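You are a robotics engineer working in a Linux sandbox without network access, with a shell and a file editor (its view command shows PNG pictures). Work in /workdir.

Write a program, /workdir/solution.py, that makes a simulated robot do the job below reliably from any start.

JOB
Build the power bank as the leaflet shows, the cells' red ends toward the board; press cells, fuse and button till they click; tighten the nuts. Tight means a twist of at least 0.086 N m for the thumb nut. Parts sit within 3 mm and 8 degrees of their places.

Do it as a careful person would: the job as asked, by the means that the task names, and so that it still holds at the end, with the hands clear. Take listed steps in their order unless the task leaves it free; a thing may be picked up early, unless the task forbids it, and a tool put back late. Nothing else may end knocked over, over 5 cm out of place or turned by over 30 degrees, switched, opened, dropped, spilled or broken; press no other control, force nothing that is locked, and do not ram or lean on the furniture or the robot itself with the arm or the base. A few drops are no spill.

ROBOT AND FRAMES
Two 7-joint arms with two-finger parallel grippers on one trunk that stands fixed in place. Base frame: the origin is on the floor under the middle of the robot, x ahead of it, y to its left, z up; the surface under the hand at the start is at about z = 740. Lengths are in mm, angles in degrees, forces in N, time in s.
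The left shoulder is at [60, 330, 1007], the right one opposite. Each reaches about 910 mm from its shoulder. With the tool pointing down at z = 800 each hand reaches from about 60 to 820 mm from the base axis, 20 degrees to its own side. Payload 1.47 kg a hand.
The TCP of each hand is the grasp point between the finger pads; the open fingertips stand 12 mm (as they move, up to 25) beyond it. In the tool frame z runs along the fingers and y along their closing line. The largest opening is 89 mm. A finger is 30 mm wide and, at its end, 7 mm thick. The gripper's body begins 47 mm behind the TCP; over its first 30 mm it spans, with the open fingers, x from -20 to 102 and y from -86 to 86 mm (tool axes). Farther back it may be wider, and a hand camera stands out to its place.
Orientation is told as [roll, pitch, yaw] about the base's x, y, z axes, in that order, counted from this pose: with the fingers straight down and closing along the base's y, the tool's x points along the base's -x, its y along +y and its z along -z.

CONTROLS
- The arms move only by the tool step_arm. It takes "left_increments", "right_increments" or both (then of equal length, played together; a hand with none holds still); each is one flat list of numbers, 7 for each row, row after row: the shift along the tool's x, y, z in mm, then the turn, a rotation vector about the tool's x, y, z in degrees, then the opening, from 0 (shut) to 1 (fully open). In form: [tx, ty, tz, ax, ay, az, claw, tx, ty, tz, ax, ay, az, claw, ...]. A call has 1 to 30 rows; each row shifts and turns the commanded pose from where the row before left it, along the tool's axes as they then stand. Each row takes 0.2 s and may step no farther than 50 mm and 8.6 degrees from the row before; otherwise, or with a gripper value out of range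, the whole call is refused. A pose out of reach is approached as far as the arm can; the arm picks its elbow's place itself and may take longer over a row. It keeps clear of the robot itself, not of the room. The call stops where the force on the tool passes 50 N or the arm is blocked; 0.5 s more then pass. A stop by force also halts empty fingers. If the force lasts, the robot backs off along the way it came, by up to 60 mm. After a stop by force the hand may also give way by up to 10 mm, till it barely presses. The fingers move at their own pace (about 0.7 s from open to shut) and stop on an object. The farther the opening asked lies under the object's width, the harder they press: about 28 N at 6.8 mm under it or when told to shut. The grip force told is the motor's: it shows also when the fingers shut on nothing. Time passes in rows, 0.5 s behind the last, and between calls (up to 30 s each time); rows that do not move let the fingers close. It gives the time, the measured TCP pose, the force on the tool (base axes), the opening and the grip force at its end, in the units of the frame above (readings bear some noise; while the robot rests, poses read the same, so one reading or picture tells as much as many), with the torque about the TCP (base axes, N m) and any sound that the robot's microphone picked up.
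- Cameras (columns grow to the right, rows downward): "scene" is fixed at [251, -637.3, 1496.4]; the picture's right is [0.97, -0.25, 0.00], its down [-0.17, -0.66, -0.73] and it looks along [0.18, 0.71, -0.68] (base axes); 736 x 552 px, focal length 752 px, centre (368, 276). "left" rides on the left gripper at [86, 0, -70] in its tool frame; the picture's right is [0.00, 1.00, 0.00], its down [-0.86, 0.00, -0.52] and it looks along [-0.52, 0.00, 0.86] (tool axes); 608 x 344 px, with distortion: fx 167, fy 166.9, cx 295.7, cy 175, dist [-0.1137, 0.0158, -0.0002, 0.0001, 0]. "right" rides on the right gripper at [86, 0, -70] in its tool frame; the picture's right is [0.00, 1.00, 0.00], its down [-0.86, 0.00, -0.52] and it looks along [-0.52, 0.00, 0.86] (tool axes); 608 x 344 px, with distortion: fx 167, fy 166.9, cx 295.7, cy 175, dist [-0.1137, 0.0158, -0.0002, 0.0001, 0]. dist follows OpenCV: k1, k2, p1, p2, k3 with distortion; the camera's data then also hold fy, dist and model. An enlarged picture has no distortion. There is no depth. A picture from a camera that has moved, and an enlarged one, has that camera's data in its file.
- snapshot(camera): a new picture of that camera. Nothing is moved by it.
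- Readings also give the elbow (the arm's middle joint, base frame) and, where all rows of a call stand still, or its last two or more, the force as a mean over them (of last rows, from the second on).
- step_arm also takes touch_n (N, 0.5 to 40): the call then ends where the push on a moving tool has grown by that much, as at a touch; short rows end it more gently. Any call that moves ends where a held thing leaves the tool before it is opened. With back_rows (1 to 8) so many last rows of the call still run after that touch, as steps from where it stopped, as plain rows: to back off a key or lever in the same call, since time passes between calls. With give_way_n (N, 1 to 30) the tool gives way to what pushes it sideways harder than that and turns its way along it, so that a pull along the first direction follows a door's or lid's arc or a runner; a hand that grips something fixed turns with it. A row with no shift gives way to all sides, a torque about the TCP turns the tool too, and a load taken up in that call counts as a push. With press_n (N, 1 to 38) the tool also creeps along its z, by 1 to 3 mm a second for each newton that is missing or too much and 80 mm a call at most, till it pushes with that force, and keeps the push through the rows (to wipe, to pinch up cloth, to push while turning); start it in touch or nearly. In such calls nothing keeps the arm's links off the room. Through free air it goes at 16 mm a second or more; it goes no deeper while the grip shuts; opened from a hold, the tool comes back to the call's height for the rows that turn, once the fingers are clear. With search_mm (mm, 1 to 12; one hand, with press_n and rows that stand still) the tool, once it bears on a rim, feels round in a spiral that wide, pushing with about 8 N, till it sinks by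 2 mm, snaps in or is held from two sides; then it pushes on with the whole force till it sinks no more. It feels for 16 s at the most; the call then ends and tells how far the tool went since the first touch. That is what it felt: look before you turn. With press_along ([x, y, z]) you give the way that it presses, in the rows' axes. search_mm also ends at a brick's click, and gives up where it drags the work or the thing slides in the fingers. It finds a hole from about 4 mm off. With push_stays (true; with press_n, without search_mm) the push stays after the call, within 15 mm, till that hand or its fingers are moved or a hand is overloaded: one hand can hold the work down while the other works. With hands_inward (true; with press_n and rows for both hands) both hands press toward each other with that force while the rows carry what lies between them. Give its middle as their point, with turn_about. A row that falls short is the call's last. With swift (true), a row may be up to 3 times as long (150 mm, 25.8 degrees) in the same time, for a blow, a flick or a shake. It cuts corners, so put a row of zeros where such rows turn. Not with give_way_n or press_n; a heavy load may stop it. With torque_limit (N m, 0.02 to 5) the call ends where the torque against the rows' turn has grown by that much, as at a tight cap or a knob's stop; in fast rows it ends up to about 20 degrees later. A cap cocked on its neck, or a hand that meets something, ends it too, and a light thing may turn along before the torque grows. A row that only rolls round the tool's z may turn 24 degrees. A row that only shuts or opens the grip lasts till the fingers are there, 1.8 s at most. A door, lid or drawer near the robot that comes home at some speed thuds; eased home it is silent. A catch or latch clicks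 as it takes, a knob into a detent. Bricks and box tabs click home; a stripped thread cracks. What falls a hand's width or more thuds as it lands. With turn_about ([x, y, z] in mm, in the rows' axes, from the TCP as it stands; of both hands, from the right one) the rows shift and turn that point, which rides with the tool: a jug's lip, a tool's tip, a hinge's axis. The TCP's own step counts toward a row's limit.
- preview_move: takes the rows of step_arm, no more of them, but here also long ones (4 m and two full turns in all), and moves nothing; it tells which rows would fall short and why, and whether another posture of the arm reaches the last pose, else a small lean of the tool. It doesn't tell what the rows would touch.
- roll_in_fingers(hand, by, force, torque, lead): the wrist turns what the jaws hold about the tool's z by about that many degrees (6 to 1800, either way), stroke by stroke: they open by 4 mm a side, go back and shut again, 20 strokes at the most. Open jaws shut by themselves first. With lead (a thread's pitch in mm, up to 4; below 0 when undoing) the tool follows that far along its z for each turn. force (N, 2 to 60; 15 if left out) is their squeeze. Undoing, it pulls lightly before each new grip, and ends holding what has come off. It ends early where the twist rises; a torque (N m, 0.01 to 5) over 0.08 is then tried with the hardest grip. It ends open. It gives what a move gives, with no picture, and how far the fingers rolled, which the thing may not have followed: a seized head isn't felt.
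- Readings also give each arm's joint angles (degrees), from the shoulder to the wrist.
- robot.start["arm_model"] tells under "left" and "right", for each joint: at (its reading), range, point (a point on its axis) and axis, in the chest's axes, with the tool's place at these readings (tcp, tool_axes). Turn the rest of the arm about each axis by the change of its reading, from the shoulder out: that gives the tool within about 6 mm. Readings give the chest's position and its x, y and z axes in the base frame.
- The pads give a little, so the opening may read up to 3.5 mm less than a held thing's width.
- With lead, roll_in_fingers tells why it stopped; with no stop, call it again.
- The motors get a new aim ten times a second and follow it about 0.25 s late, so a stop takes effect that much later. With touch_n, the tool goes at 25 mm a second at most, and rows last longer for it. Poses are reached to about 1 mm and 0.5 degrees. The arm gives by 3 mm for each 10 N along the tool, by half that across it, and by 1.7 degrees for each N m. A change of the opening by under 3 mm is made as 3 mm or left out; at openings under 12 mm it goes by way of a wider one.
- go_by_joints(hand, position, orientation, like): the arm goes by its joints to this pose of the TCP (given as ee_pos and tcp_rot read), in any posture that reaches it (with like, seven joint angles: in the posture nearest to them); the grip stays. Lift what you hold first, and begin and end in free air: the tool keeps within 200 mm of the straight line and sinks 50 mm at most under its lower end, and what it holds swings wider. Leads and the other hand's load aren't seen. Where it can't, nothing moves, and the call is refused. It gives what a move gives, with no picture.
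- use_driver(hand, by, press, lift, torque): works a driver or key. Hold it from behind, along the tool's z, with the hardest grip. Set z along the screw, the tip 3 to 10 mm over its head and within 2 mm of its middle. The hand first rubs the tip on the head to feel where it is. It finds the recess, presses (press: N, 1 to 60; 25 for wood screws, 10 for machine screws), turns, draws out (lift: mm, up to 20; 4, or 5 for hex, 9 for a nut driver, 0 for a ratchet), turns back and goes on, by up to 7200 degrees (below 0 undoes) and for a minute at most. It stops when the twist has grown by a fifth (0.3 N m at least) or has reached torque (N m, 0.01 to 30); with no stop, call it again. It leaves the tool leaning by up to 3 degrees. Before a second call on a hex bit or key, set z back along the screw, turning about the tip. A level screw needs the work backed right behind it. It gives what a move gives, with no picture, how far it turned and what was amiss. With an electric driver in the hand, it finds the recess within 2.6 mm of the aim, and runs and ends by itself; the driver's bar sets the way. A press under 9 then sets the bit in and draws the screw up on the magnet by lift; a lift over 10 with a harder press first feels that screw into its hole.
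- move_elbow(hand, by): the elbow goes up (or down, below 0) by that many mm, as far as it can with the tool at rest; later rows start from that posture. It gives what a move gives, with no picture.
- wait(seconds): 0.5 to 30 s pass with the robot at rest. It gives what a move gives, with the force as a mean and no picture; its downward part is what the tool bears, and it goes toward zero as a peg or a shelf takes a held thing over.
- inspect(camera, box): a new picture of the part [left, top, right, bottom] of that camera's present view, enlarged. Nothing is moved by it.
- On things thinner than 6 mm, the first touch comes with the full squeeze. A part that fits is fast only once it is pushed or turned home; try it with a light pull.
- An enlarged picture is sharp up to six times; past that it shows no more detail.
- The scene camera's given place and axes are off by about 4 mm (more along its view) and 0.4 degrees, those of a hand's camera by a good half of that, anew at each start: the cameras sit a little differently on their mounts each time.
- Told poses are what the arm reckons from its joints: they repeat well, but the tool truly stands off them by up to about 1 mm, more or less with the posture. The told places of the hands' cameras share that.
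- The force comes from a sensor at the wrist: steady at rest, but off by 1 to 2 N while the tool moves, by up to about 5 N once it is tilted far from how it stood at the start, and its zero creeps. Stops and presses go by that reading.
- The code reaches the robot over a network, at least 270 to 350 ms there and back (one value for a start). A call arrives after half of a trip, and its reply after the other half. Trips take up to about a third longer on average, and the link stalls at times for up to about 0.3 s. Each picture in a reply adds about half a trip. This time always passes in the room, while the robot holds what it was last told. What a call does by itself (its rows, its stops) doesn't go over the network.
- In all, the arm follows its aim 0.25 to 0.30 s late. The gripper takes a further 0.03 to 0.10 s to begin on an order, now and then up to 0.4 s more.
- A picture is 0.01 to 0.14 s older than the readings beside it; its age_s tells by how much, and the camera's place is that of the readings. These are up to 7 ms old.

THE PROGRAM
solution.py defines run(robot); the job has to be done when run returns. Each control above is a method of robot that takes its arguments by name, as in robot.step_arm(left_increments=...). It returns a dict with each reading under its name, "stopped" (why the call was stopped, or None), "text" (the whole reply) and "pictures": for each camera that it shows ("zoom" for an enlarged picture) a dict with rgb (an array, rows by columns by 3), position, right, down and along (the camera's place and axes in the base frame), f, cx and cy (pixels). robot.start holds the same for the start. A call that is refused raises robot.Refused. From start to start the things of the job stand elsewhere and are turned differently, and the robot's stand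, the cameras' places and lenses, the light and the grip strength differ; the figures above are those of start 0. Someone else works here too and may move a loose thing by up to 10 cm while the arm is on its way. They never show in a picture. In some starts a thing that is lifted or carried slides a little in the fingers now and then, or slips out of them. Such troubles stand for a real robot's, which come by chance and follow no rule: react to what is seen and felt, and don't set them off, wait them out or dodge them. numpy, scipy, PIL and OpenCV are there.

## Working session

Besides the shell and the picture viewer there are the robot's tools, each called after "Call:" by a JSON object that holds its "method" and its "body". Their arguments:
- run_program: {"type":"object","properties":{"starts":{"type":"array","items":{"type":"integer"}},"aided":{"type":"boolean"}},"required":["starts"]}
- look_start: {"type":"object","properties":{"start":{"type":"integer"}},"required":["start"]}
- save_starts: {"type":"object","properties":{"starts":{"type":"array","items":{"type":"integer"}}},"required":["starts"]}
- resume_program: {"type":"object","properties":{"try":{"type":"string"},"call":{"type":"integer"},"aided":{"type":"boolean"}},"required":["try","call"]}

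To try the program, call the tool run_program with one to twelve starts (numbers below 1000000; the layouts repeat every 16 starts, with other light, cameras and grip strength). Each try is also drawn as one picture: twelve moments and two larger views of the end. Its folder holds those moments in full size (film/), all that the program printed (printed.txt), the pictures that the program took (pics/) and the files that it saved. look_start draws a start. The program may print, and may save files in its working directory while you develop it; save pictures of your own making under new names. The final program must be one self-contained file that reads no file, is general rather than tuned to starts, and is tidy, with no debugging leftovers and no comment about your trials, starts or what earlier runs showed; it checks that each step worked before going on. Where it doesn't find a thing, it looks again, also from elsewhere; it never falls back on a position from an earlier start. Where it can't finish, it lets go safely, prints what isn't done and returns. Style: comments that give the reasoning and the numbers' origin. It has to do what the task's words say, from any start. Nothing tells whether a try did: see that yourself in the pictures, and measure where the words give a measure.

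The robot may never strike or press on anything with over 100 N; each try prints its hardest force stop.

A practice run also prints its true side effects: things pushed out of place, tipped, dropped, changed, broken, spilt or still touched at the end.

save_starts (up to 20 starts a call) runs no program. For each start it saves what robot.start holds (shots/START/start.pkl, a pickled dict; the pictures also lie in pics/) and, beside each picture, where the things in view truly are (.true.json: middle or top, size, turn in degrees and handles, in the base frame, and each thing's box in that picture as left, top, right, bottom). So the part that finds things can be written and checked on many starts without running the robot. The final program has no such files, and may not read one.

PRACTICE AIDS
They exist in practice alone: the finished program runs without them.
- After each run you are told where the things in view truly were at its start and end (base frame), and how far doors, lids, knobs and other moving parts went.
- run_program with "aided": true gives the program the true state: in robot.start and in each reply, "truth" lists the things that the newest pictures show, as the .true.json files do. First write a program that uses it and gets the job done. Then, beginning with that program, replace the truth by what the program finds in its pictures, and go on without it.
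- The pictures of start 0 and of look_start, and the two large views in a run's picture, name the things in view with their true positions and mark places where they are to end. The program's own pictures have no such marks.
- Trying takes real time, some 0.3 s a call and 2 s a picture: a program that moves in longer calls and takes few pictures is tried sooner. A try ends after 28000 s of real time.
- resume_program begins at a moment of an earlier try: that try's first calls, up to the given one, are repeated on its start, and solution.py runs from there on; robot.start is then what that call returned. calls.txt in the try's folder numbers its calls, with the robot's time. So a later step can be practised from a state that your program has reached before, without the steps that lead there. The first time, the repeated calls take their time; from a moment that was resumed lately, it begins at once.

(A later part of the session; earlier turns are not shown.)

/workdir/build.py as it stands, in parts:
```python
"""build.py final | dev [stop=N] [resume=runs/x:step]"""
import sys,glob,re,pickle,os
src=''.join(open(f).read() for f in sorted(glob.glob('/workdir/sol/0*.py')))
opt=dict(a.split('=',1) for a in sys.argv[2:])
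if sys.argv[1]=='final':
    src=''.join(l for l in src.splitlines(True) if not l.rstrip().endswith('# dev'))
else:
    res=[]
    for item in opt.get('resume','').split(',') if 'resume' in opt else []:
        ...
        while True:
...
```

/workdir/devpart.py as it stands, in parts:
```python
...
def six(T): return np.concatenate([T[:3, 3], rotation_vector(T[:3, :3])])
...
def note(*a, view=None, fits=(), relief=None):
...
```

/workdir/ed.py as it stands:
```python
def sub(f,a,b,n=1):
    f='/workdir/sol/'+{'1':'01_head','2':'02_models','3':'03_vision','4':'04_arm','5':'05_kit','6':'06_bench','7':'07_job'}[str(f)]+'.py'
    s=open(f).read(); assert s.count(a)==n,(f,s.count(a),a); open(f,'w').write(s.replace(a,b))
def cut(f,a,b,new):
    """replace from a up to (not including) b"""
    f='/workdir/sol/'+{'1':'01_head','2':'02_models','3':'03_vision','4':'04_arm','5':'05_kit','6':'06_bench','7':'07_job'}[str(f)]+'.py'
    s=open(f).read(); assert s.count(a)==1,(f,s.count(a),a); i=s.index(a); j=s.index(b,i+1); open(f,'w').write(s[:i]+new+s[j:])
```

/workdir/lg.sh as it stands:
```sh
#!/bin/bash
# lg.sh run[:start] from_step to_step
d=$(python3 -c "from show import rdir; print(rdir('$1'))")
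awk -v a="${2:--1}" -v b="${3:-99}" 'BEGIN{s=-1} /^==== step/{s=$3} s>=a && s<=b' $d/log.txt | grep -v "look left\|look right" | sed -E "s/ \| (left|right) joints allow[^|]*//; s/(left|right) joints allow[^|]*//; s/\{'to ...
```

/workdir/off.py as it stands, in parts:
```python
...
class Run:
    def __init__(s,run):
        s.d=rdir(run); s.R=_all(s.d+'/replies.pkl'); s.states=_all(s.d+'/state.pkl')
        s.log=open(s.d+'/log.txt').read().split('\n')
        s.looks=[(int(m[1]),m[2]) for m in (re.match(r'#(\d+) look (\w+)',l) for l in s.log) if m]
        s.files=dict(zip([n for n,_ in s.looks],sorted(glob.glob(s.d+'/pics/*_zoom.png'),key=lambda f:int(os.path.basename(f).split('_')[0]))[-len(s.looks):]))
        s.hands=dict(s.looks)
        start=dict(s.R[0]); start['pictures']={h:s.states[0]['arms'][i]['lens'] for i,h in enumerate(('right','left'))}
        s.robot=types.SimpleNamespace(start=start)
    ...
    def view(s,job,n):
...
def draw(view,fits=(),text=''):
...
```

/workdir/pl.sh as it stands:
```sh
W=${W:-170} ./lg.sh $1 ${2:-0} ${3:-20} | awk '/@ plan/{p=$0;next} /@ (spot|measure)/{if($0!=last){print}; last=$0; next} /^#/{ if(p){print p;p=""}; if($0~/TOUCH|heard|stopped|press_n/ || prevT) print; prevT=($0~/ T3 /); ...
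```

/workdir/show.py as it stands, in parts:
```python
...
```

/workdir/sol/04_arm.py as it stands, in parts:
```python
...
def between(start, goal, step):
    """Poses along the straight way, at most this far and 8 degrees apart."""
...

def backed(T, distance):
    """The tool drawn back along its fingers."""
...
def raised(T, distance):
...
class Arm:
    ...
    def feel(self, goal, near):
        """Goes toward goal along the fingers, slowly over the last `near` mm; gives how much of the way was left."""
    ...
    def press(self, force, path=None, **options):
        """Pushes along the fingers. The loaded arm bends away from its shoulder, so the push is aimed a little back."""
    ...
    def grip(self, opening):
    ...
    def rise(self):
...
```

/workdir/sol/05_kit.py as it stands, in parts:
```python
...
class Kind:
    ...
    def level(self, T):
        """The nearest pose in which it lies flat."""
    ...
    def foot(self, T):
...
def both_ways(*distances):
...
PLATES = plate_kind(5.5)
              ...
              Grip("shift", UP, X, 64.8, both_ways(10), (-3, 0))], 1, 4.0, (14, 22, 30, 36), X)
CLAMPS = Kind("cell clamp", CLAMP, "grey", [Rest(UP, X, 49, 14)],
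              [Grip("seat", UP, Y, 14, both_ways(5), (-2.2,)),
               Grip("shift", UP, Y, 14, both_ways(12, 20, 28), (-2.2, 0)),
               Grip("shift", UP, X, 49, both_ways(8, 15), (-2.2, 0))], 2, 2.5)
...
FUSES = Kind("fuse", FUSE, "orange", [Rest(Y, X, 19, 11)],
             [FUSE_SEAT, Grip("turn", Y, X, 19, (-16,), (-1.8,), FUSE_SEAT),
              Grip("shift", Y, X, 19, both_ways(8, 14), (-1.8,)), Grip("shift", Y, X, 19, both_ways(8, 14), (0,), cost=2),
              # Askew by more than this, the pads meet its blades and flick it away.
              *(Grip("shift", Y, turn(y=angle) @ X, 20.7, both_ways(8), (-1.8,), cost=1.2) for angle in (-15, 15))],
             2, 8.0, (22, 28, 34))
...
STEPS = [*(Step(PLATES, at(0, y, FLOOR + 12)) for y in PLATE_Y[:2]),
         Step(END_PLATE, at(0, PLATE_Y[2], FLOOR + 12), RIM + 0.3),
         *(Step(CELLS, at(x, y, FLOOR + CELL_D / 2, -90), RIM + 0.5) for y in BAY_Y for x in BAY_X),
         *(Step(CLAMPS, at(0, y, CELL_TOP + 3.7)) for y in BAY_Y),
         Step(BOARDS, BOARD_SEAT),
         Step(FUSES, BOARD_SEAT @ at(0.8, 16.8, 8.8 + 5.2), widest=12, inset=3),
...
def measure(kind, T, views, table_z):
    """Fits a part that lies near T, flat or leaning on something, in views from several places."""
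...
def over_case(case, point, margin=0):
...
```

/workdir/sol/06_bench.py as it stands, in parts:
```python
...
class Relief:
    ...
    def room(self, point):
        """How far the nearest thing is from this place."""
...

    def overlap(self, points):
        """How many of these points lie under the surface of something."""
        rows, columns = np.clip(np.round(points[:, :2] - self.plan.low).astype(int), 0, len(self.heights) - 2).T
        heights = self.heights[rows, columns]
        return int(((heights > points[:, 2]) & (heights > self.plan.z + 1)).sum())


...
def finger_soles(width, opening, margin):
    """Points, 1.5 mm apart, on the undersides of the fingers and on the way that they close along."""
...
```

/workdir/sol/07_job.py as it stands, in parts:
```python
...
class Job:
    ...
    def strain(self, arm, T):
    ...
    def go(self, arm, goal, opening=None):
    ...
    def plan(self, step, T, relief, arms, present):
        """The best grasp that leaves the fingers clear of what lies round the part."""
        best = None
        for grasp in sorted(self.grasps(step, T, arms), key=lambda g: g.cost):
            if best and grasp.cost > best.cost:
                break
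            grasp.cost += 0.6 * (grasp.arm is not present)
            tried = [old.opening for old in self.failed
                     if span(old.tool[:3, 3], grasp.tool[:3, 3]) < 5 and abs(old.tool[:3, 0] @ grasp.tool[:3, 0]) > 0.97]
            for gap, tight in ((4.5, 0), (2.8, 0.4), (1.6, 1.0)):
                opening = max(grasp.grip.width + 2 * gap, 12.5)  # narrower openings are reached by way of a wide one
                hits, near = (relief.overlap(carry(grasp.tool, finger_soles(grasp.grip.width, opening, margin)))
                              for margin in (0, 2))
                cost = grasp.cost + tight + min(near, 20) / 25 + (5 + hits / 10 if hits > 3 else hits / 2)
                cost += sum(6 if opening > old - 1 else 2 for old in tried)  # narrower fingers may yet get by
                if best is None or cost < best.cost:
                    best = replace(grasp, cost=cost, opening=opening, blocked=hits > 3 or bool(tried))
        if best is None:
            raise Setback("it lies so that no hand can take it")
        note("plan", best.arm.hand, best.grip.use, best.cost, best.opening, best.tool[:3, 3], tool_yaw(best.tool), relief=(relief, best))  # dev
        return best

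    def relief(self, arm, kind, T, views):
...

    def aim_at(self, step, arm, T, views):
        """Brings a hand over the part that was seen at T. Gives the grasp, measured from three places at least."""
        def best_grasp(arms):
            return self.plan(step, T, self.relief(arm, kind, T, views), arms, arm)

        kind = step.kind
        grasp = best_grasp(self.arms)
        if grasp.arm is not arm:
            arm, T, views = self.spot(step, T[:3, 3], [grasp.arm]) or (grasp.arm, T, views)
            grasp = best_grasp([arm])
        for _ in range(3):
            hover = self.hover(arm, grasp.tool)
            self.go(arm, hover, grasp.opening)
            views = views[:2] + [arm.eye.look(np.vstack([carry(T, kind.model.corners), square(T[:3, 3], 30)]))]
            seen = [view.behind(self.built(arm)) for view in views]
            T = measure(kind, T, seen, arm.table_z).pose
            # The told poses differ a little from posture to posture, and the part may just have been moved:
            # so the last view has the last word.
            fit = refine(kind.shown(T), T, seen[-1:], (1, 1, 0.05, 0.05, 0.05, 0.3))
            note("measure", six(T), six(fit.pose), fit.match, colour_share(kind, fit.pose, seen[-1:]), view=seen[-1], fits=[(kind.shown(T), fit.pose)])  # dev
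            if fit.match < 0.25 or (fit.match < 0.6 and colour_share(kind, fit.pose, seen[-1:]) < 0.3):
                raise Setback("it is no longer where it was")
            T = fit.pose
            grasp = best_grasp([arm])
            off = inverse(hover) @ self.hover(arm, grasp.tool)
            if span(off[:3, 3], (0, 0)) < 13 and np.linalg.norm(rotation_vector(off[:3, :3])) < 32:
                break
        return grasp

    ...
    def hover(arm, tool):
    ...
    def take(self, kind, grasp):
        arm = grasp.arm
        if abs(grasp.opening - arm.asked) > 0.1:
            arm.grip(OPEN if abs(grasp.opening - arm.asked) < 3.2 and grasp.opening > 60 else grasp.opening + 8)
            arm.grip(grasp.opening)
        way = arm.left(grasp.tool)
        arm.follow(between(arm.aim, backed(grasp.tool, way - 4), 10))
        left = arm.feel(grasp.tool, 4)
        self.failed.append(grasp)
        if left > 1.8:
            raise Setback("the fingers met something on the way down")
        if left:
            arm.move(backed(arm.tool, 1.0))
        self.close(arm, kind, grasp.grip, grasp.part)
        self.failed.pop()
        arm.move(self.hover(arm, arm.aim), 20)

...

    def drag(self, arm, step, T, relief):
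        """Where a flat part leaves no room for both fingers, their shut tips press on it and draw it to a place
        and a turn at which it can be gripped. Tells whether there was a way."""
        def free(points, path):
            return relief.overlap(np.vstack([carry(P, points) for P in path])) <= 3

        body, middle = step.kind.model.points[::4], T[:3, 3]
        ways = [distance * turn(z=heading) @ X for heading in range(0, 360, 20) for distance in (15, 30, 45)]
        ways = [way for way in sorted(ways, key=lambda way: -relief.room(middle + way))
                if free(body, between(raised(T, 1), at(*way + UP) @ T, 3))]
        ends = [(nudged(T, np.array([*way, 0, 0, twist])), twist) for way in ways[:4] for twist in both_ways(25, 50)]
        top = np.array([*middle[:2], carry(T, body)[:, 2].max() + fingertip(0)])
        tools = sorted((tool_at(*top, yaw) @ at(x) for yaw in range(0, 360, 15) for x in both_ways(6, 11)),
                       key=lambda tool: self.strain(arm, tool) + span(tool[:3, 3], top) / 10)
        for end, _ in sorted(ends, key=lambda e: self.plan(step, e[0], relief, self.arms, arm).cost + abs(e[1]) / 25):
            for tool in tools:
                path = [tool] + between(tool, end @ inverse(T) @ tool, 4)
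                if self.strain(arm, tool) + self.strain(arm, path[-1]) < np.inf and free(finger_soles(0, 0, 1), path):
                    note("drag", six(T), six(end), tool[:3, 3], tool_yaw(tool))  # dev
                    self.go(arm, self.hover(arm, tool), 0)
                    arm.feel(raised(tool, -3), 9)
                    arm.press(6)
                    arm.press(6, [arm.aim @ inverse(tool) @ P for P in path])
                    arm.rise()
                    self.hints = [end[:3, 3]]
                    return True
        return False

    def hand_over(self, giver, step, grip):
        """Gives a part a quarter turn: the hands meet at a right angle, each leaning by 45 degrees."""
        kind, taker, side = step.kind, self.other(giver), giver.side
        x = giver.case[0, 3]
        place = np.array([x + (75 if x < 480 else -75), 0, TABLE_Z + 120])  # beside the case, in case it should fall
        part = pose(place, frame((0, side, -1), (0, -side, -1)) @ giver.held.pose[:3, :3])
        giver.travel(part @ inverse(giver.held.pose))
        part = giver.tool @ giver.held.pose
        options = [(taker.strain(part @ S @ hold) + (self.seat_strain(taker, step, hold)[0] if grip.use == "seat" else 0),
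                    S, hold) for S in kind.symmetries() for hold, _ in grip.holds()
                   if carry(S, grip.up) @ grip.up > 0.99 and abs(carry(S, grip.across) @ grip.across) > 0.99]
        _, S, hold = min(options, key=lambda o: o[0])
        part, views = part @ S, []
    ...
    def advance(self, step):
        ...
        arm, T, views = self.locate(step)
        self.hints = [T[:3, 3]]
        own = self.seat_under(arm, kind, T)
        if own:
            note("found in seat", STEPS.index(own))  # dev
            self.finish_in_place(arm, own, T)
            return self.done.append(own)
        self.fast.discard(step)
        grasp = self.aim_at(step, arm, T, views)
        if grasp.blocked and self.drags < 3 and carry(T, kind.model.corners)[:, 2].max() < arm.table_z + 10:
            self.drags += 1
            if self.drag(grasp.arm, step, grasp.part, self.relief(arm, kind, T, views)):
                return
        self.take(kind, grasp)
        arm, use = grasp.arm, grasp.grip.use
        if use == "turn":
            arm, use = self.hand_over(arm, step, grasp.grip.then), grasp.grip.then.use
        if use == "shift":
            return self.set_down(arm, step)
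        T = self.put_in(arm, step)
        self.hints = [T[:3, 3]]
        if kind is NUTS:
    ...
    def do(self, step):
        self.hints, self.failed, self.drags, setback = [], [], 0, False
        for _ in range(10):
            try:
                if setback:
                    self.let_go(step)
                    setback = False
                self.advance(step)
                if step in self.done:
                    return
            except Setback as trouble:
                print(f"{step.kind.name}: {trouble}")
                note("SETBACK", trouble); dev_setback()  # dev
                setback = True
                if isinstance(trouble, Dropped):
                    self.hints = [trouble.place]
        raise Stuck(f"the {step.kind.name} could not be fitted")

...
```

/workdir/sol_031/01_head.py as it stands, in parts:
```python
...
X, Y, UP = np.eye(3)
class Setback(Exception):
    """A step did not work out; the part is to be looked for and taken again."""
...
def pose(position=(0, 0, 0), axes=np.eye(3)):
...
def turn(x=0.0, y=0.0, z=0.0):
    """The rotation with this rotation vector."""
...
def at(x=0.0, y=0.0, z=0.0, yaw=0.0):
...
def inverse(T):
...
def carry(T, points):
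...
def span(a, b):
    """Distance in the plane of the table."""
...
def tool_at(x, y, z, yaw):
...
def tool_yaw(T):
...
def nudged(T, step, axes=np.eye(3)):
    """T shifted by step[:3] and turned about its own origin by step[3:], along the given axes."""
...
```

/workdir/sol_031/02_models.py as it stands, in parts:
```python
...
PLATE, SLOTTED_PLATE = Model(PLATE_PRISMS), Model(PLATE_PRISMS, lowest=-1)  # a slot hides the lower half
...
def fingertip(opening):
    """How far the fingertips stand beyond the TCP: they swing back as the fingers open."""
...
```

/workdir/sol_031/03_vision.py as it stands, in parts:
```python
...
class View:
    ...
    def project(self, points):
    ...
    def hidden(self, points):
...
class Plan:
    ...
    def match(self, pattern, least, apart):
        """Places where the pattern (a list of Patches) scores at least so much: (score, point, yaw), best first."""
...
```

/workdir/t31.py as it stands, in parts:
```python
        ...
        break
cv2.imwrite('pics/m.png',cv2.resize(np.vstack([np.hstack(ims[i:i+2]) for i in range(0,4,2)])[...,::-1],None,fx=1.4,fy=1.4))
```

```bash
cd /workdir && cp -r sol sol_033 && cat > e1.py <<'EOF'
from ed import *
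sub(6,'''    def overlap(self, points):
        """How many of these points lie under the surface of something."""
        rows, columns = np.clip(np.round(points[:, :2] - self.plan.low).astype(int), 0, len(self.heights) - 2).T
        heights = self.heights[rows, columns]
        return int(((heights > points[:, 2]) & (heights > self.plan.z + 1)).sum())
''','''    def buried(self, points):
        """Which of these points lie under the surface of something."""
        rows, columns = np.clip(np.round(points[:, :2] - self.plan.low).astype(int), 0, len(self.heights) - 2).T
        heights = self.heights[rows, columns]
        return (heights > points[:, 2]) & (heights > self.plan.z + 1)
''')
sub(7,'''                hits, near = (relief.overlap(carry(grasp.tool, finger_soles(grasp.grip.width, opening, margin)))
''','''                hits, near = (relief.buried(carry(grasp.tool, finger_soles(grasp.grip.width, opening, margin))).sum()
''')
cut(7,'    def drag(self, arm, step, T, relief):','    def hand_over(','''    def drag(self, arm, step, T, relief):
        """Where a flat part leaves no room for both fingers, their shut tips press on it and draw it to a place
        and a turn at which it can be gripped. Tells whether there was a way."""
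        def free(points, path):
            return relief.buried(np.vstack([carry(P, points) for P in path])).sum() <= 3

        kind, middle, sole = step.kind, T[:3, 3], finger_soles(0, 0, 1)
        flat = kind.level(T)
        flat[2, 3] += arm.table_z - kind.foot(flat)
        thickness = np.ptp(carry(flat, kind.model.corners)[:, 2])
        if thickness > 12 or over_case(arm.case, middle):
            return False
        edges = kind.model.points[::3]
        body = edges[~relief.buried(carry(raised(T, 1), edges))]  # the rest touches what it leans on or lies under
        ways = [distance * turn(z=heading) @ X for heading in range(0, 360, 20) for distance in (15, 30, 45)]
        ways = [way for way in sorted(ways, key=lambda way: -relief.room(middle + way))
                if free(body, between(raised(T, 1), at(*way + UP) @ T, 3))]
        ends = [(nudged(flat, np.array([*way, 0, 0, twist])), twist) for way in ways[:5] for twist in both_ways(25, 50)]
        tools = []
        for yaw, x, y in product(range(0, 360, 15), both_ways(6, 12, 17), both_ways(5, 9)):
            tool = tool_at(*middle, yaw) @ at(x, y)
            under = carry(inverse(tool) @ T, np.vstack([edges, edges / 2]))
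            under = under[(np.abs(under[:, :2]) < (13, 5)).all(1)]  # well within the shut tips' 30 by 14 mm
            if len(under) > len(edges) / 5 and self.strain(arm, tool) < np.inf:
                tools.append(tool @ at(z=under[:, 2].min() - fingertip(0)))
        tools = sorted((tool for tool in tools if free(sole, [tool])),
                       key=lambda tool: self.strain(arm, tool) + span(tool[:3, 3], middle) / 10)
        for end, twist in sorted(ends, key=lambda e: self.plan(step, e[0], relief, self.arms, arm).cost + abs(e[1]) / 25):
            for tool in tools[:60]:
                last = at(*end[:2, 3], yaw=twist) @ at(*-middle[:2]) @ tool
                path = [tool] + between(tool, last, 4)
                last[2, 3] = arm.table_z + thickness + fingertip(0)  # by then it lies flat
                if self.strain(arm, last) < np.inf and free(sole, path + [last]):
                    note("drag", six(T), six(end), tool[:3, 3], tool_yaw(tool))  # dev
                    self.go(arm, self.hover(arm, tool), 0)
                    arm.feel(raised(tool, -3), 9)
                    arm.press(6)
                    arm.press(6, [arm.aim @ inverse(tool) @ P for P in path])
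                    arm.rise()
                    self.hints = [end[:3, 3]]
                    return True
        return False

''')
cut(7,'    def aim_at(self, step, arm, T, views):','        if grasp.arm is not arm:','''    def aim_at(self, step, grasp, arm, T, views):
        """Brings the grasp's hand over the part that this arm saw at T. Gives the grasp anew, measured from there."""
        def best_grasp():
            return self.plan(step, T, self.relief(arm, kind, T, views), [arm], arm)

        kind = step.kind
''')
sub(7,'grasp = best_grasp([arm])\n        for _','grasp = best_grasp()\n        for _')
sub(7,'grasp = best_grasp([arm])\n            off','grasp = best_grasp()\n            off')
sub(7,'''            T = measure(kind, T, seen, arm.table_z).pose
''','''            if seen[-1].hidden(carry(T, kind.model.points)).mean() > 0.6:  # behind the case's wall
                break
            T = measure(kind, T, seen, arm.table_z).pose
''')
sub(7,'''        grasp = self.aim_at(step, arm, T, views)
        if grasp.blocked and self.drags < 3 and carry(T, kind.model.corners)[:, 2].max() < arm.table_z + 10:
            self.drags += 1
            if self.drag(grasp.arm, step, grasp.part, self.relief(arm, kind, T, views)):
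                return
''','''        relief = self.relief(arm, kind, T, views)
        grasp = self.plan(step, T, relief, self.arms, arm)
        if grasp.blocked and self.drags < 4:
            self.drags += 1
            if self.drag(arm, step, T, relief):
                return
        grasp = self.aim_at(step, grasp, arm, T, views)
''')
sub(7,'''        left = arm.feel(grasp.tool, 4)
        self.failed.append(grasp)
        if left > 1.8:
            raise Setback("the fingers met something on the way down")
        if left:
''','''        # The edge of a lying plate is so low that the fingers ride over it unless they rest on the table.
        deeper = 2.5 * (kind.model is PLATE and grasp.grip.up is Y)
        left = arm.feel(backed(grasp.tool, -deeper), 4 + deeper)
        self.failed.append(grasp)
        if left > 1.8 + deeper:
            raise Setback("the fingers met something on the way down")
        if left and not deeper:
''')
sub(7,'for _ in range(10):\n            try:','for _ in range(14):\n            try:')
EOF
python3 e1.py; W=200 ./pl.sh 33:38 0 0 | head -50;  W=200 ./pl.sh 33:33 1 2 | grep -n "spot\|look" | head; grep -n "look\|spot" runs/033_start33/log.txt | sed -n '20,70p' | cut -c1-120
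```

```text
==== step 0 contact plate call 38 t98.9 cpu 21
  @ spot contact plate [427.52  84.77 754.91   0.01  -0.02  -0.11] 0.9 [d001]
  @ spot contact plate [427.52  84.77 754.91   0.01  -0.02  -0.11] 0.9 [d002]
  @ plan left seat 0.2 12.5 [427.51  84.76 785.08] 179.89 
  @ measure [427.47  84.81 754.9    0.09   0.01  -0.12] [427.46  84.81 754.9    0.1    0.01  -0.13] 0.93 0.72 [d003]
  @ plan left seat 0.2 12.5 [427.47  84.76 785.07] 179.87 
#47 t123.2 l 1  [427.9 84.0 785.9] [-0.4 0.2 179.8] F [0.1 -0.5 0.1] w 2.9  
INJECTED DROP contact plate [497.54  37.45 739.87]
  @ SETBACK it slipped out of the fingers 
  @ spot contact plate [502.46  26.9  750.89 105.29  72.8   52.75] 0.73 [d004]
  @ spot contact plate [502.46  26.9  750.89 105.29  72.8   52.75] 0.73 [d005]
  @ plan left shift 11.85 58.0 [512.37  21.02 769.86] 169.78 [d006]
  @ measure [502.45  26.88 751.15 105.49  72.88  52.72] [502.41  26.44 751.15 105.5   72.85  52.7 ] 0.84 0.05 [d007]
  @ plan left shift 11.86 58.0 [512.37  20.51 770.07] 169.82 [d008]
#59 t146.9 l 17 T3 [526.1 12.1 794.6] [-10.5 -29.8 169.5] F [1.4 -1.5 0.9] w 58.1 : TOUCH
  @ SETBACK the fingers met something on the way down 
#60 t148.3 l 2  [525.6 12.1 827.7] [-10.4 -29.8 169.4] F [1.0 -1.4 0.3] w 58.1  
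  @ spot contact plate [501.75  27.27 749.44  94.01  63.06  58.88] 0.53 [d009]
  @ spot contact plate [501.75  27.27 749.44  94.01  63.06  58.88] 0.53 [d010]
  @ plan left shift 11.73 58.0 [506.65  22.46 770.54] 167.01 [d011]
  @ measure [502.5   26.69 751.23 105.36  72.68  52.72] [502.53  26.64 751.25 105.36  72.68  52.72] 0.66 0.38 [d012]
  @ plan left shift 13.66 54.6 [512.42  20.73 770.21] 169.7 [d013]
  @ measure [502.51  26.74 751.29 105.36  72.79  52.6 ] [502.52  26.55 751.28 105.37  72.75  52.58] 0.79 0.05 [d014]
  @ plan left shift 13.86 54.6 [512.44  20.67 770.24] 169.63 [d015]
#70 t170.3 l 17 T3 [525.8 12.2 795.8] [-10.2 -29.8 169.3] F [1.1 -1.6 0.9] w 54.8 : TOUCH
  @ SETBACK the fingers met something on the way down 
#71 t171.8 l 2  [525.7 12.3 828.2] [-10.2 -29.8 169.3] F [0.7 -2.0 0.3] w 54.8  
  @ spot contact plate [502.38  26.96 750.72 101.68  69.95  54.71] 0.66 [d016]
  @ spot contact plate [502.38  26.96 750.72 101.68  69.95  54.71] 0.66 [d017]
  @ plan right turn 15.75 54.6 [501.04  23.35 775.19] -11.1 [d018]
  @ spot contact plate [501.77  28.21 751.18 105.94  73.22  52.19] 0.64 [d019]
  @ spot contact plate [501.77  28.21 751.18 105.94  73.22  52.19] 0.64 [d020]
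  @ plan right turn 13.3 52.2 [502.61  23.97 775.57] -10.25 [d021]
  @ measure [501.96  28.11 751.29 105.97  72.98  52.95] [501.99  28.09 751.29 105.96  72.99  52.95] 0.79 0.82 [d022]
  @ plan right turn 13.3 52.2 [502.66  23.66 775.65] -9.83 [d023]
#85 t211.9 r 1  [503.1 23.8 775.5] [10.9 30.0 -10.0] F [1.3 0.0 -0.4] w 0.0  
  @ SETBACK the fingers did not close on it as they should 
  @ spot contact plate [501.5   53.69 740.78  69.19  69.44  69.4 ] 0.49 [d024]
  @ spot contact plate [501.5   53.69 740.78  69.19  69.44  69.4 ] 0.49 [d025]
  @ plan right shift 14.61 58.0 [501.51  53.7  762.97] -179.81 [d026]
  @ measure [501.32  53.62 741.11  69.22  69.32  69.31] [501.11  53.6  741.1   69.15  69.4   69.4 ] 0.62 0.7 [d027]
  @ plan right shift 14.01 58.0 [501.1   53.62 763.3 ] -179.82 [d028]
#95 t240.5 r 15 T3 [501.6 53.2 767.0] [0.0 0.0 -179.7] F [0.0 0.4 1.2] w 58.1 : TOUCH
  @ SETBACK the fingers met something on the way down 
#96 t241.9 r 3  [501.4 53.2 824.3] [0.0 0.0 -179.8] F [-0.1 0.5 0.0] w 58.1  
  @ spot contact plate [501.63  53.49 740.84  69.39  69.12  69.12] 0.53 [d029]
  @ spot contact plate [501.63  53.49 740.84  69.39  69.12  69.12] 0.53 [d030]
  @ plan right turn 16.29 58.0 [490.63  53.53 763.03] -0.22 [d031]
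  @ measure [501.23  53.6  741.02  68.8   69.12  69.63] [501.18  53.62 741.06  68.78  69.06  69.62] 0.63 0.73 [d032]
  @ plan right shift 16.11 54.6 [500.97  53.64 763.25] -179.82 [d033]
2:  @ spot circuit board [ 745.82 -257.36  740.73   -0.02    0.02   26.25] 0.61 [d037]
3:  @ spot circuit board [ 745.82 -257.36  740.73   -0.02    0.02   26.25] 0.61 [d038]
16:  @ spot fuse [631.72 -91.54 741.24  70.79  66.88  66.89] 0.62 [d044]
17:  @ spot fuse [631.72 -91.54 741.24  70.79  66.88  66.89] 0.62 [d045]
19:  @ spot fuse [631.99 -91.12 741.61  70.73  66.98  66.97] 0.52 [d047]
20:  @ spot fuse [631.99 -91.12 741.61  70.73  66.98  66.97] 0.52 [d048]
27:  @ spot fuse [636.83 -88.38 741.21  23.49 114.54 114.51] 0.66 [d051]
28:  @ spot fuse [636.83 -88.38 741.21  23.49 114.54 114.51] 0.66 [d052]
30:  @ spot fuse [637.02 -88.69 741.67  23.99 114.22 114.22] 0.64 [d054]
31:  @ spot fuse [637.02 -88.69 741.67  23.99 114.22 114.22] 0.64 [d055]
50:  @ spot contact plate [426.8  -94.35 753.87  -0.01   0.    -0.07] 0.83 [d002]
53:#44 look left
66:#53 look left
68:#55 look left
69:  @ spot contact plate [491.52  -8.79 740.75  53.2   89.83  89.83] 0.71 [d004]
70:  @ spot contact plate [491.52  -8.79 740.75  53.2   89.83  89.83] 0.71 [d005]
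73:#57 look left
103:#64 look left
105:#66 look left
106:  @ spot contact plate [471.16  26.42 740.28  38.18 103.88 103.9 ] 0.6 [d028]
107:  @ spot contact plate [471.16  26.42 740.28  38.18 103.88 103.9 ] 0.6 [d029]
110:#68 look left
120:#76 look right
122:#78 look right
133:#87 look right
142:#93 look right
147:#95 look right
149:#97 look right
150:  @ spot circuit board [ 745.82 -257.36  740.73   -0.02    0.02   26.25] 0.61 [d037]
151:  @ spot circuit board [ 745.82 -257.36  740.73   -0.02    0.02   26.25] 0.61 [d038]
154:#99 look right
163:#106 look right
172:#112 look right
177:#114 look right
179:#116 look right
180:  @ spot fuse [631.72 -91.54 741.24  70.79  66.88  66.89] 0.62 [d044]
181:  @ spot fuse [631.72 -91.54 741.24  70.79  66.88  66.89] 0.62 [d045]
185:#119 look left
187:#121 look left
188:  @ spot fuse [631.99 -91.12 741.61  70.73  66.98  66.97] 0.52 [d047]
189:  @ spot fuse [631.99 -91.12 741.61  70.73  66.98  66.97] 0.52 [d048]
192:#123 look left
206:#133 look left
208:#135 look left
209:  @ spot fuse [636.83 -88.38 741.21  23.49 114.54 114.51] 0.66 [d051]
210:  @ spot fuse [636.83 -88.38 741.21  23.49 114.54 114.51] 0.66 [d052]
214:#138 look right
216:#140 look right
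217:  @ spot fuse [637.02 -88.69 741.67  23.99 114.22 114.22] 0.64 [d054]
218:  @ spot fuse [637.02 -88.69 741.67  23.99 114.22 114.22] 0.64 [d055]
221:#142 look right
249:#147 look right
251:#149 look right
252:  @ spot fuse [636.99 -88.61 741.42  24.16 114.11 114.11] 0.69 [d079]
253:  @ spot fuse [636.99 -88.61 741.42  24.16 114.11 114.11] 0.69 [d080]
256:#151 look right
286:#158 look right
288:#160 look right
289:  @ spot fuse [636.62 -88.5  741.62  23.82 114.33 114.33] 0.62 [d104]
290:  @ spot fuse [636.62 -88.5  741.62  23.82 114.33 114.33] 0.62 [d105]
294:#163 look left
```

```bash
cd /workdir && cat > t36.py <<'EOF'
from off import *
tiles=[]
KN={'contact plate':(PLATES,0),'fuse':(FUSES,10),'cell clamp':(CLAMPS,7)}
for run in sys.argv[1:]:
    r=Run(run); looks=[]; lastT=None
    for i,l in enumerate(r.log):
        m=re.match(r'#(\d+) look',l)
        if m: looks.append(int(m[1]))
        m=re.match(r'  @ spot (.*) \[(.*)\] [\d.]+ \[d',l)
        m2=re.match(r'  @ plan \w+ (\w+) ([\d.]+)',r.log[min(i+1,len(r.log)-1)])
        if m and m2 and float(m2[2])-4*(m2[1]=='shift')>5 and m[1] in KN:
            v=np.array(m[2].split(),float); T=pose(v[:3],turn(*v[3:]))
            if lastT is not None and span(T[:3,3],lastT[:3,3])<3: continue
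            lastT=T; kind,si=KN[m[1]]
            job=r.job(looks[-2]); job.done=[]; views=[r.view(job,n) for n in looks[-2:]]; arm=job.arms[r.hands[looks[-1]]=='left']
            got=[]
            job.go=lambda a,g,o:None
            arm.feel=lambda g,n: got.append(g); arm.rise=lambda:None
            arm.press=lambda f,p=None: got.append(p); 
            t=time.time(); rel=job.relief(arm,kind,T,views); g=job.plan(STEPS[si],T,rel,job.arms,arm)
            ok=job.drag(arm,STEPS[si],T,rel)
            print(run,looks[-1],m[1],v[:3],'blocked',g.blocked,'drag',ok,round(time.time()-t,1),job.hints)
            im=draw(views[0],[(kind.model,T)],f'{run} {ok}')
            if ok:
                tool=raised(got[0],3); last=tool@inverse(arm.aim)@got[-1][-1]
                for P,c in((tool,(255,255,0)),(last,(0,255,255))):
                    uv=views[0].project(carry(P,[(-15,-7,24.5),(15,-7,24.5),(15,7,24.5),(-15,7,24.5)]))
                    cv2.polylines(im,[uv.astype(np.int32)],True,c,1)
            tiles.append(im)
while len(tiles)%3: tiles.append(np.zeros_like(tiles[0]))
cv2.imwrite('pics/m.png',cv2.resize(np.vstack([np.hstack(tiles[i:i+3]) for i in range(0,len(tiles),3)]),None,fx=.8,fy=.8,interpolation=cv2.INTER_AREA)[...,::-1])
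EOF
python3 t36.py 33:38 33:33 33:34 33:37 33:27 33:31 33:36 31:29
```

```text
33:38 55 contact plate [502.46  26.9  750.89] blocked True drag True 2.5 [array([494.65, -17.42, 741.45])]
33:38 91 contact plate [501.5   53.69 740.78] blocked True drag False 0.7 []
33:33 55 contact plate [491.52  -8.79 740.75] blocked True drag True 2.4 [array([469.02,  30.18, 740.55])]
33:33 135 fuse [636.83 -88.38 741.21] blocked True drag True 3.6 [array([621.83, -62.4 , 741.6 ])]
33:34 76 contact plate [457.65  37.15 745.88] blocked True drag True 2.4 [array([435.15,  76.12, 740.95])]
33:34 99 contact plate [458.38  23.8  745.65] blocked True drag True 2.6 [array([435.88,  62.77, 740.95])]
33:34 134 contact plate [459.07   5.54 745.43] blocked False drag True 2.7 [array([456.47,  -9.23, 740.95])]
33:37 96 contact plate [340.91 104.41 741.23] blocked True drag True 0.9 [array([338.31,  89.64, 741.25])]
33:37 125 contact plate [337.4   91.52 741.1 ] blocked False drag True 0.8 [array([340.  ,  76.75, 741.25])]
33:37 139 contact plate [338.18 104.93 741.48] blocked True drag True 1.1 [array([340.78,  90.16, 741.25])]
33:27 53 contact plate [376.71 114.35 749.1 ] blocked True drag True 2.3 [array([381.92,  84.81, 741.05])]
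33:27 80 contact plate [380.31 111.16 747.93] blocked True drag True 2.0 [array([388.12,  66.84, 741.35])]
33:27 202 fuse [397.6   45.   742.25] blocked True drag True 2.7 [array([392.39,  74.54, 742.1 ])]
33:31 52 contact plate [341.03  74.97 740.3 ] blocked True drag True 1.8 [array([318.05,  55.69, 741.05])]
33:31 57 contact plate [349.31  78.65 754.77] blocked True drag False 0.1 []
33:31 68 contact plate [340.9   74.53 744.17] blocked True drag True 1.6 [array([317.92,  55.25, 741.35])]
33:31 169 fuse [357.89 123.51 745.29] blocked False drag True 2.0 [array([342.89, 149.49, 742.4 ])]
31:29 87 fuse [610.75 -25.23 744.36] blocked True drag True 2.6 [array([622.24, -15.59, 742.3 ])]
```

View /workdir/pics/m.png

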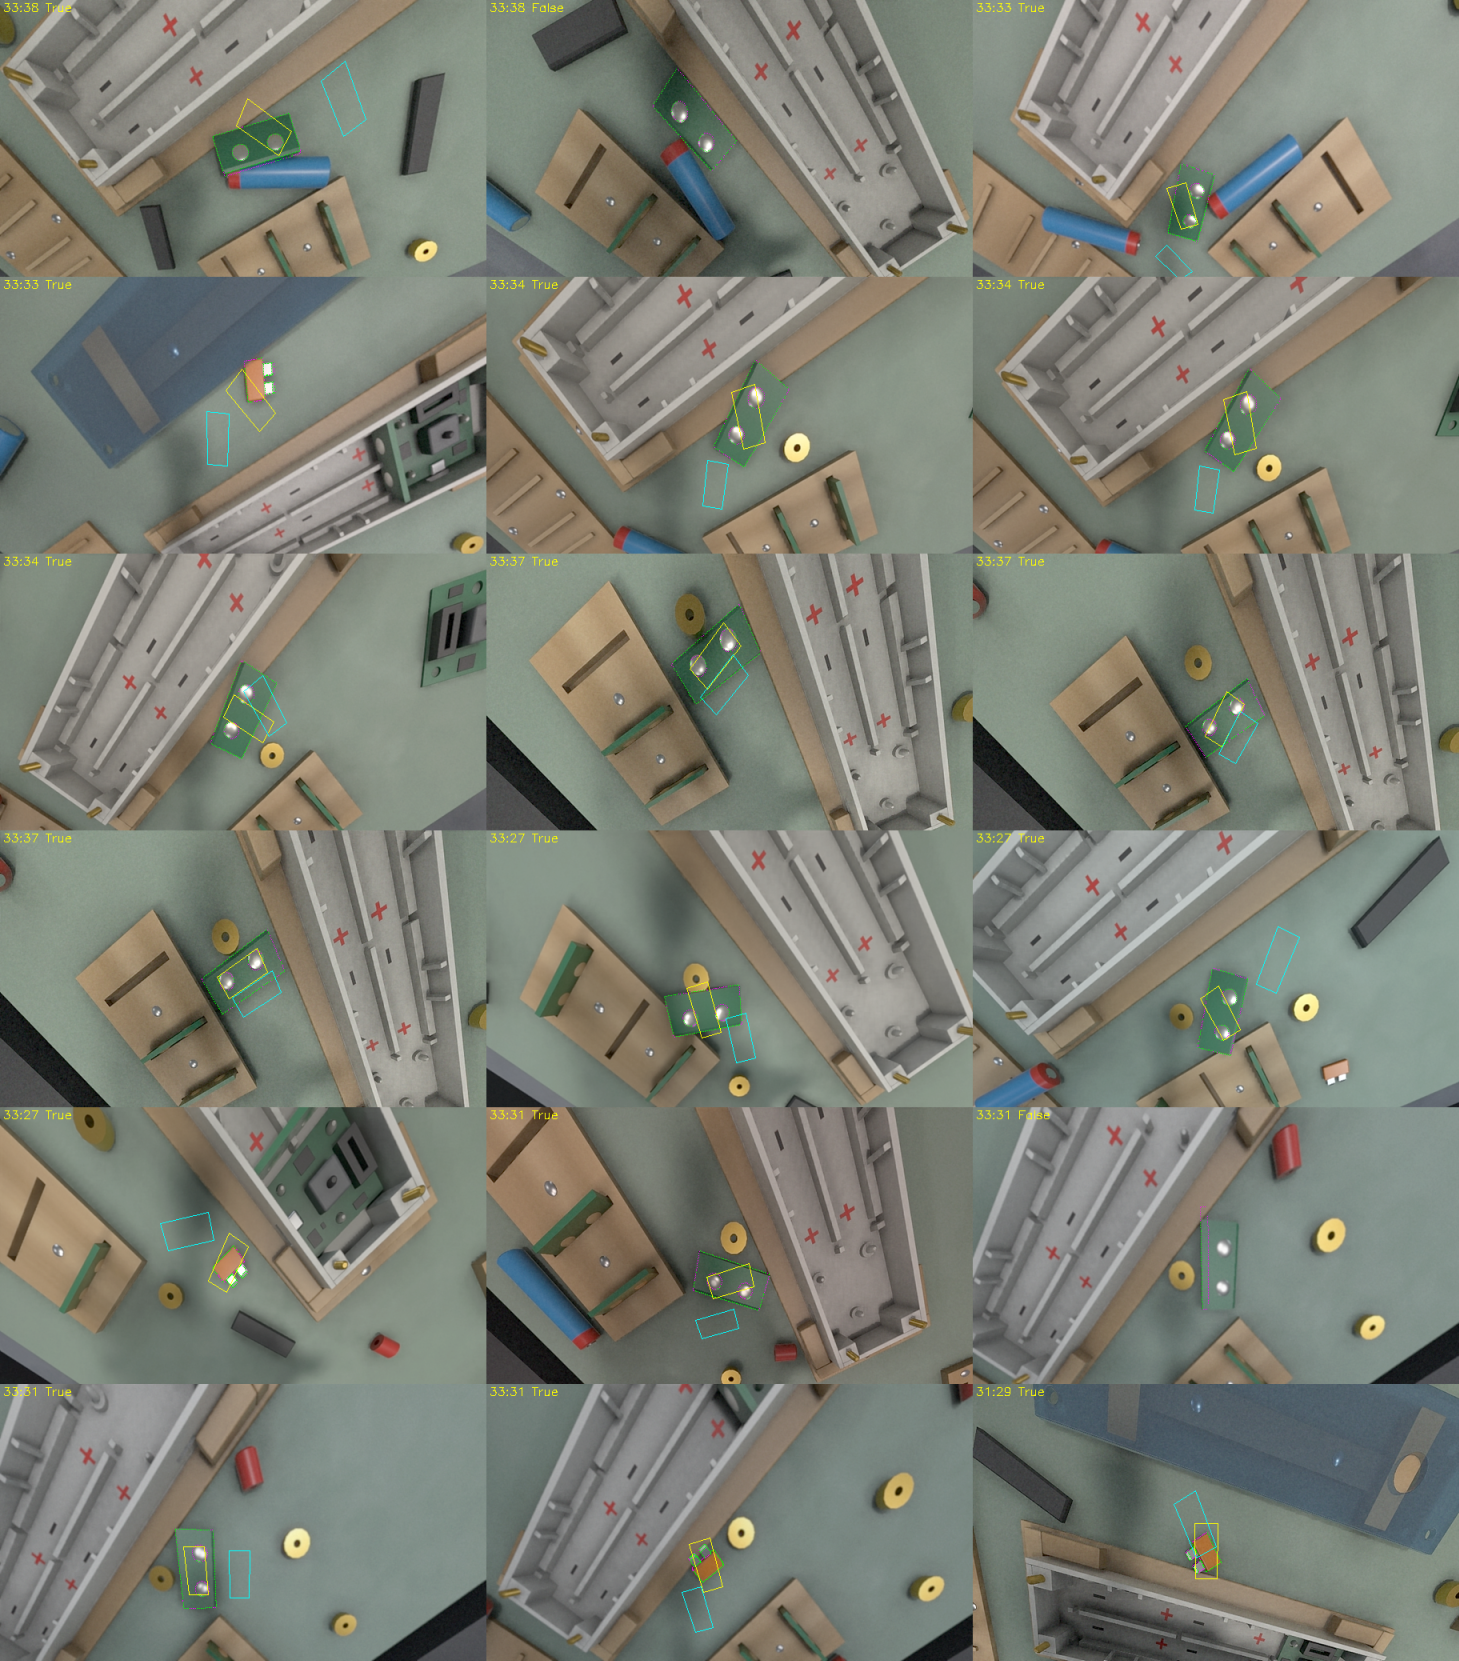

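```bash
cd /workdir && cat > e2.py <<'EOF'
from ed import *
sub(7,'''        def free(points, path):
            return relief.buried(np.vstack([carry(P, points) for P in path])).sum() <= 3
''','''        def hits(points, path):
            return max(0, relief.buried(np.vstack([carry(P, points) for P in path])).sum() - 3)
''')
sub(7,'''        ways = [distance * turn(z=heading) @ X for heading in range(0, 360, 20) for distance in (15, 30, 45)]
        ways = [way for way in sorted(ways, key=lambda way: -relief.room(middle + way))
                if free(body, between(raised(T, 1), at(*way + UP) @ T, 3))]
''','''        ways = sorted((distance * turn(z=heading) @ X for heading in range(0, 360, 15) for distance in (15, 30, 45)),
                      key=lambda way: 5 * hits(body, between(raised(T, 1), at(*way + UP) @ T, 3)) ** 0.5 - relief.room(middle + way))
''')
sub(7,'if free(sole, [tool]))','if not hits(sole, [tool]))')
sub(7,'and free(sole, path + [last]):','and not hits(sole, path + [last]):')
EOF
python3 e2.py; python3 t36.py 33:38 33:33 33:37 33:27 31:29; python3 build.py dev tmax=2700
```

```text
33:38 55 contact plate [502.46  26.9  750.89] blocked True drag True 2.3 [array([490.81, -16.57, 741.45])]
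33:38 91 contact plate [501.5   53.69 740.78] blocked True drag False 2.2 []
33:33 55 contact plate [491.52  -8.79 740.75] blocked True drag True 2.1 [array([479.87,  34.68, 740.55])]
33:33 135 fuse [636.83 -88.38 741.21] blocked True drag True 3.2 [array([621.83, -62.4 , 741.6 ])]
33:37 96 contact plate [340.91 104.41 741.23] blocked True drag True 2.2 [array([340.91,  74.41, 741.25])]
33:37 125 contact plate [337.4   91.52 741.1 ] blocked False drag True 2.0 [array([337.4 ,  46.52, 741.25])]
33:37 139 contact plate [338.18 104.93 741.48] blocked True drag True 2.3 [array([338.18,  59.93, 741.25])]
33:27 53 contact plate [376.71 114.35 749.1 ] blocked True drag True 2.2 [array([388.36,  70.88, 741.05])]
33:27 80 contact plate [380.31 111.16 747.93] blocked True drag True 2.0 [array([384.19,  96.67, 741.35])]
33:27 202 fuse [397.6   45.   742.25] blocked True drag True 2.5 [array([389.84,  73.98, 742.1 ])]
31:29 87 fuse [610.75 -25.23 744.36] blocked True drag True 2.6 [array([622.4 ,  18.24, 742.3 ])]
```

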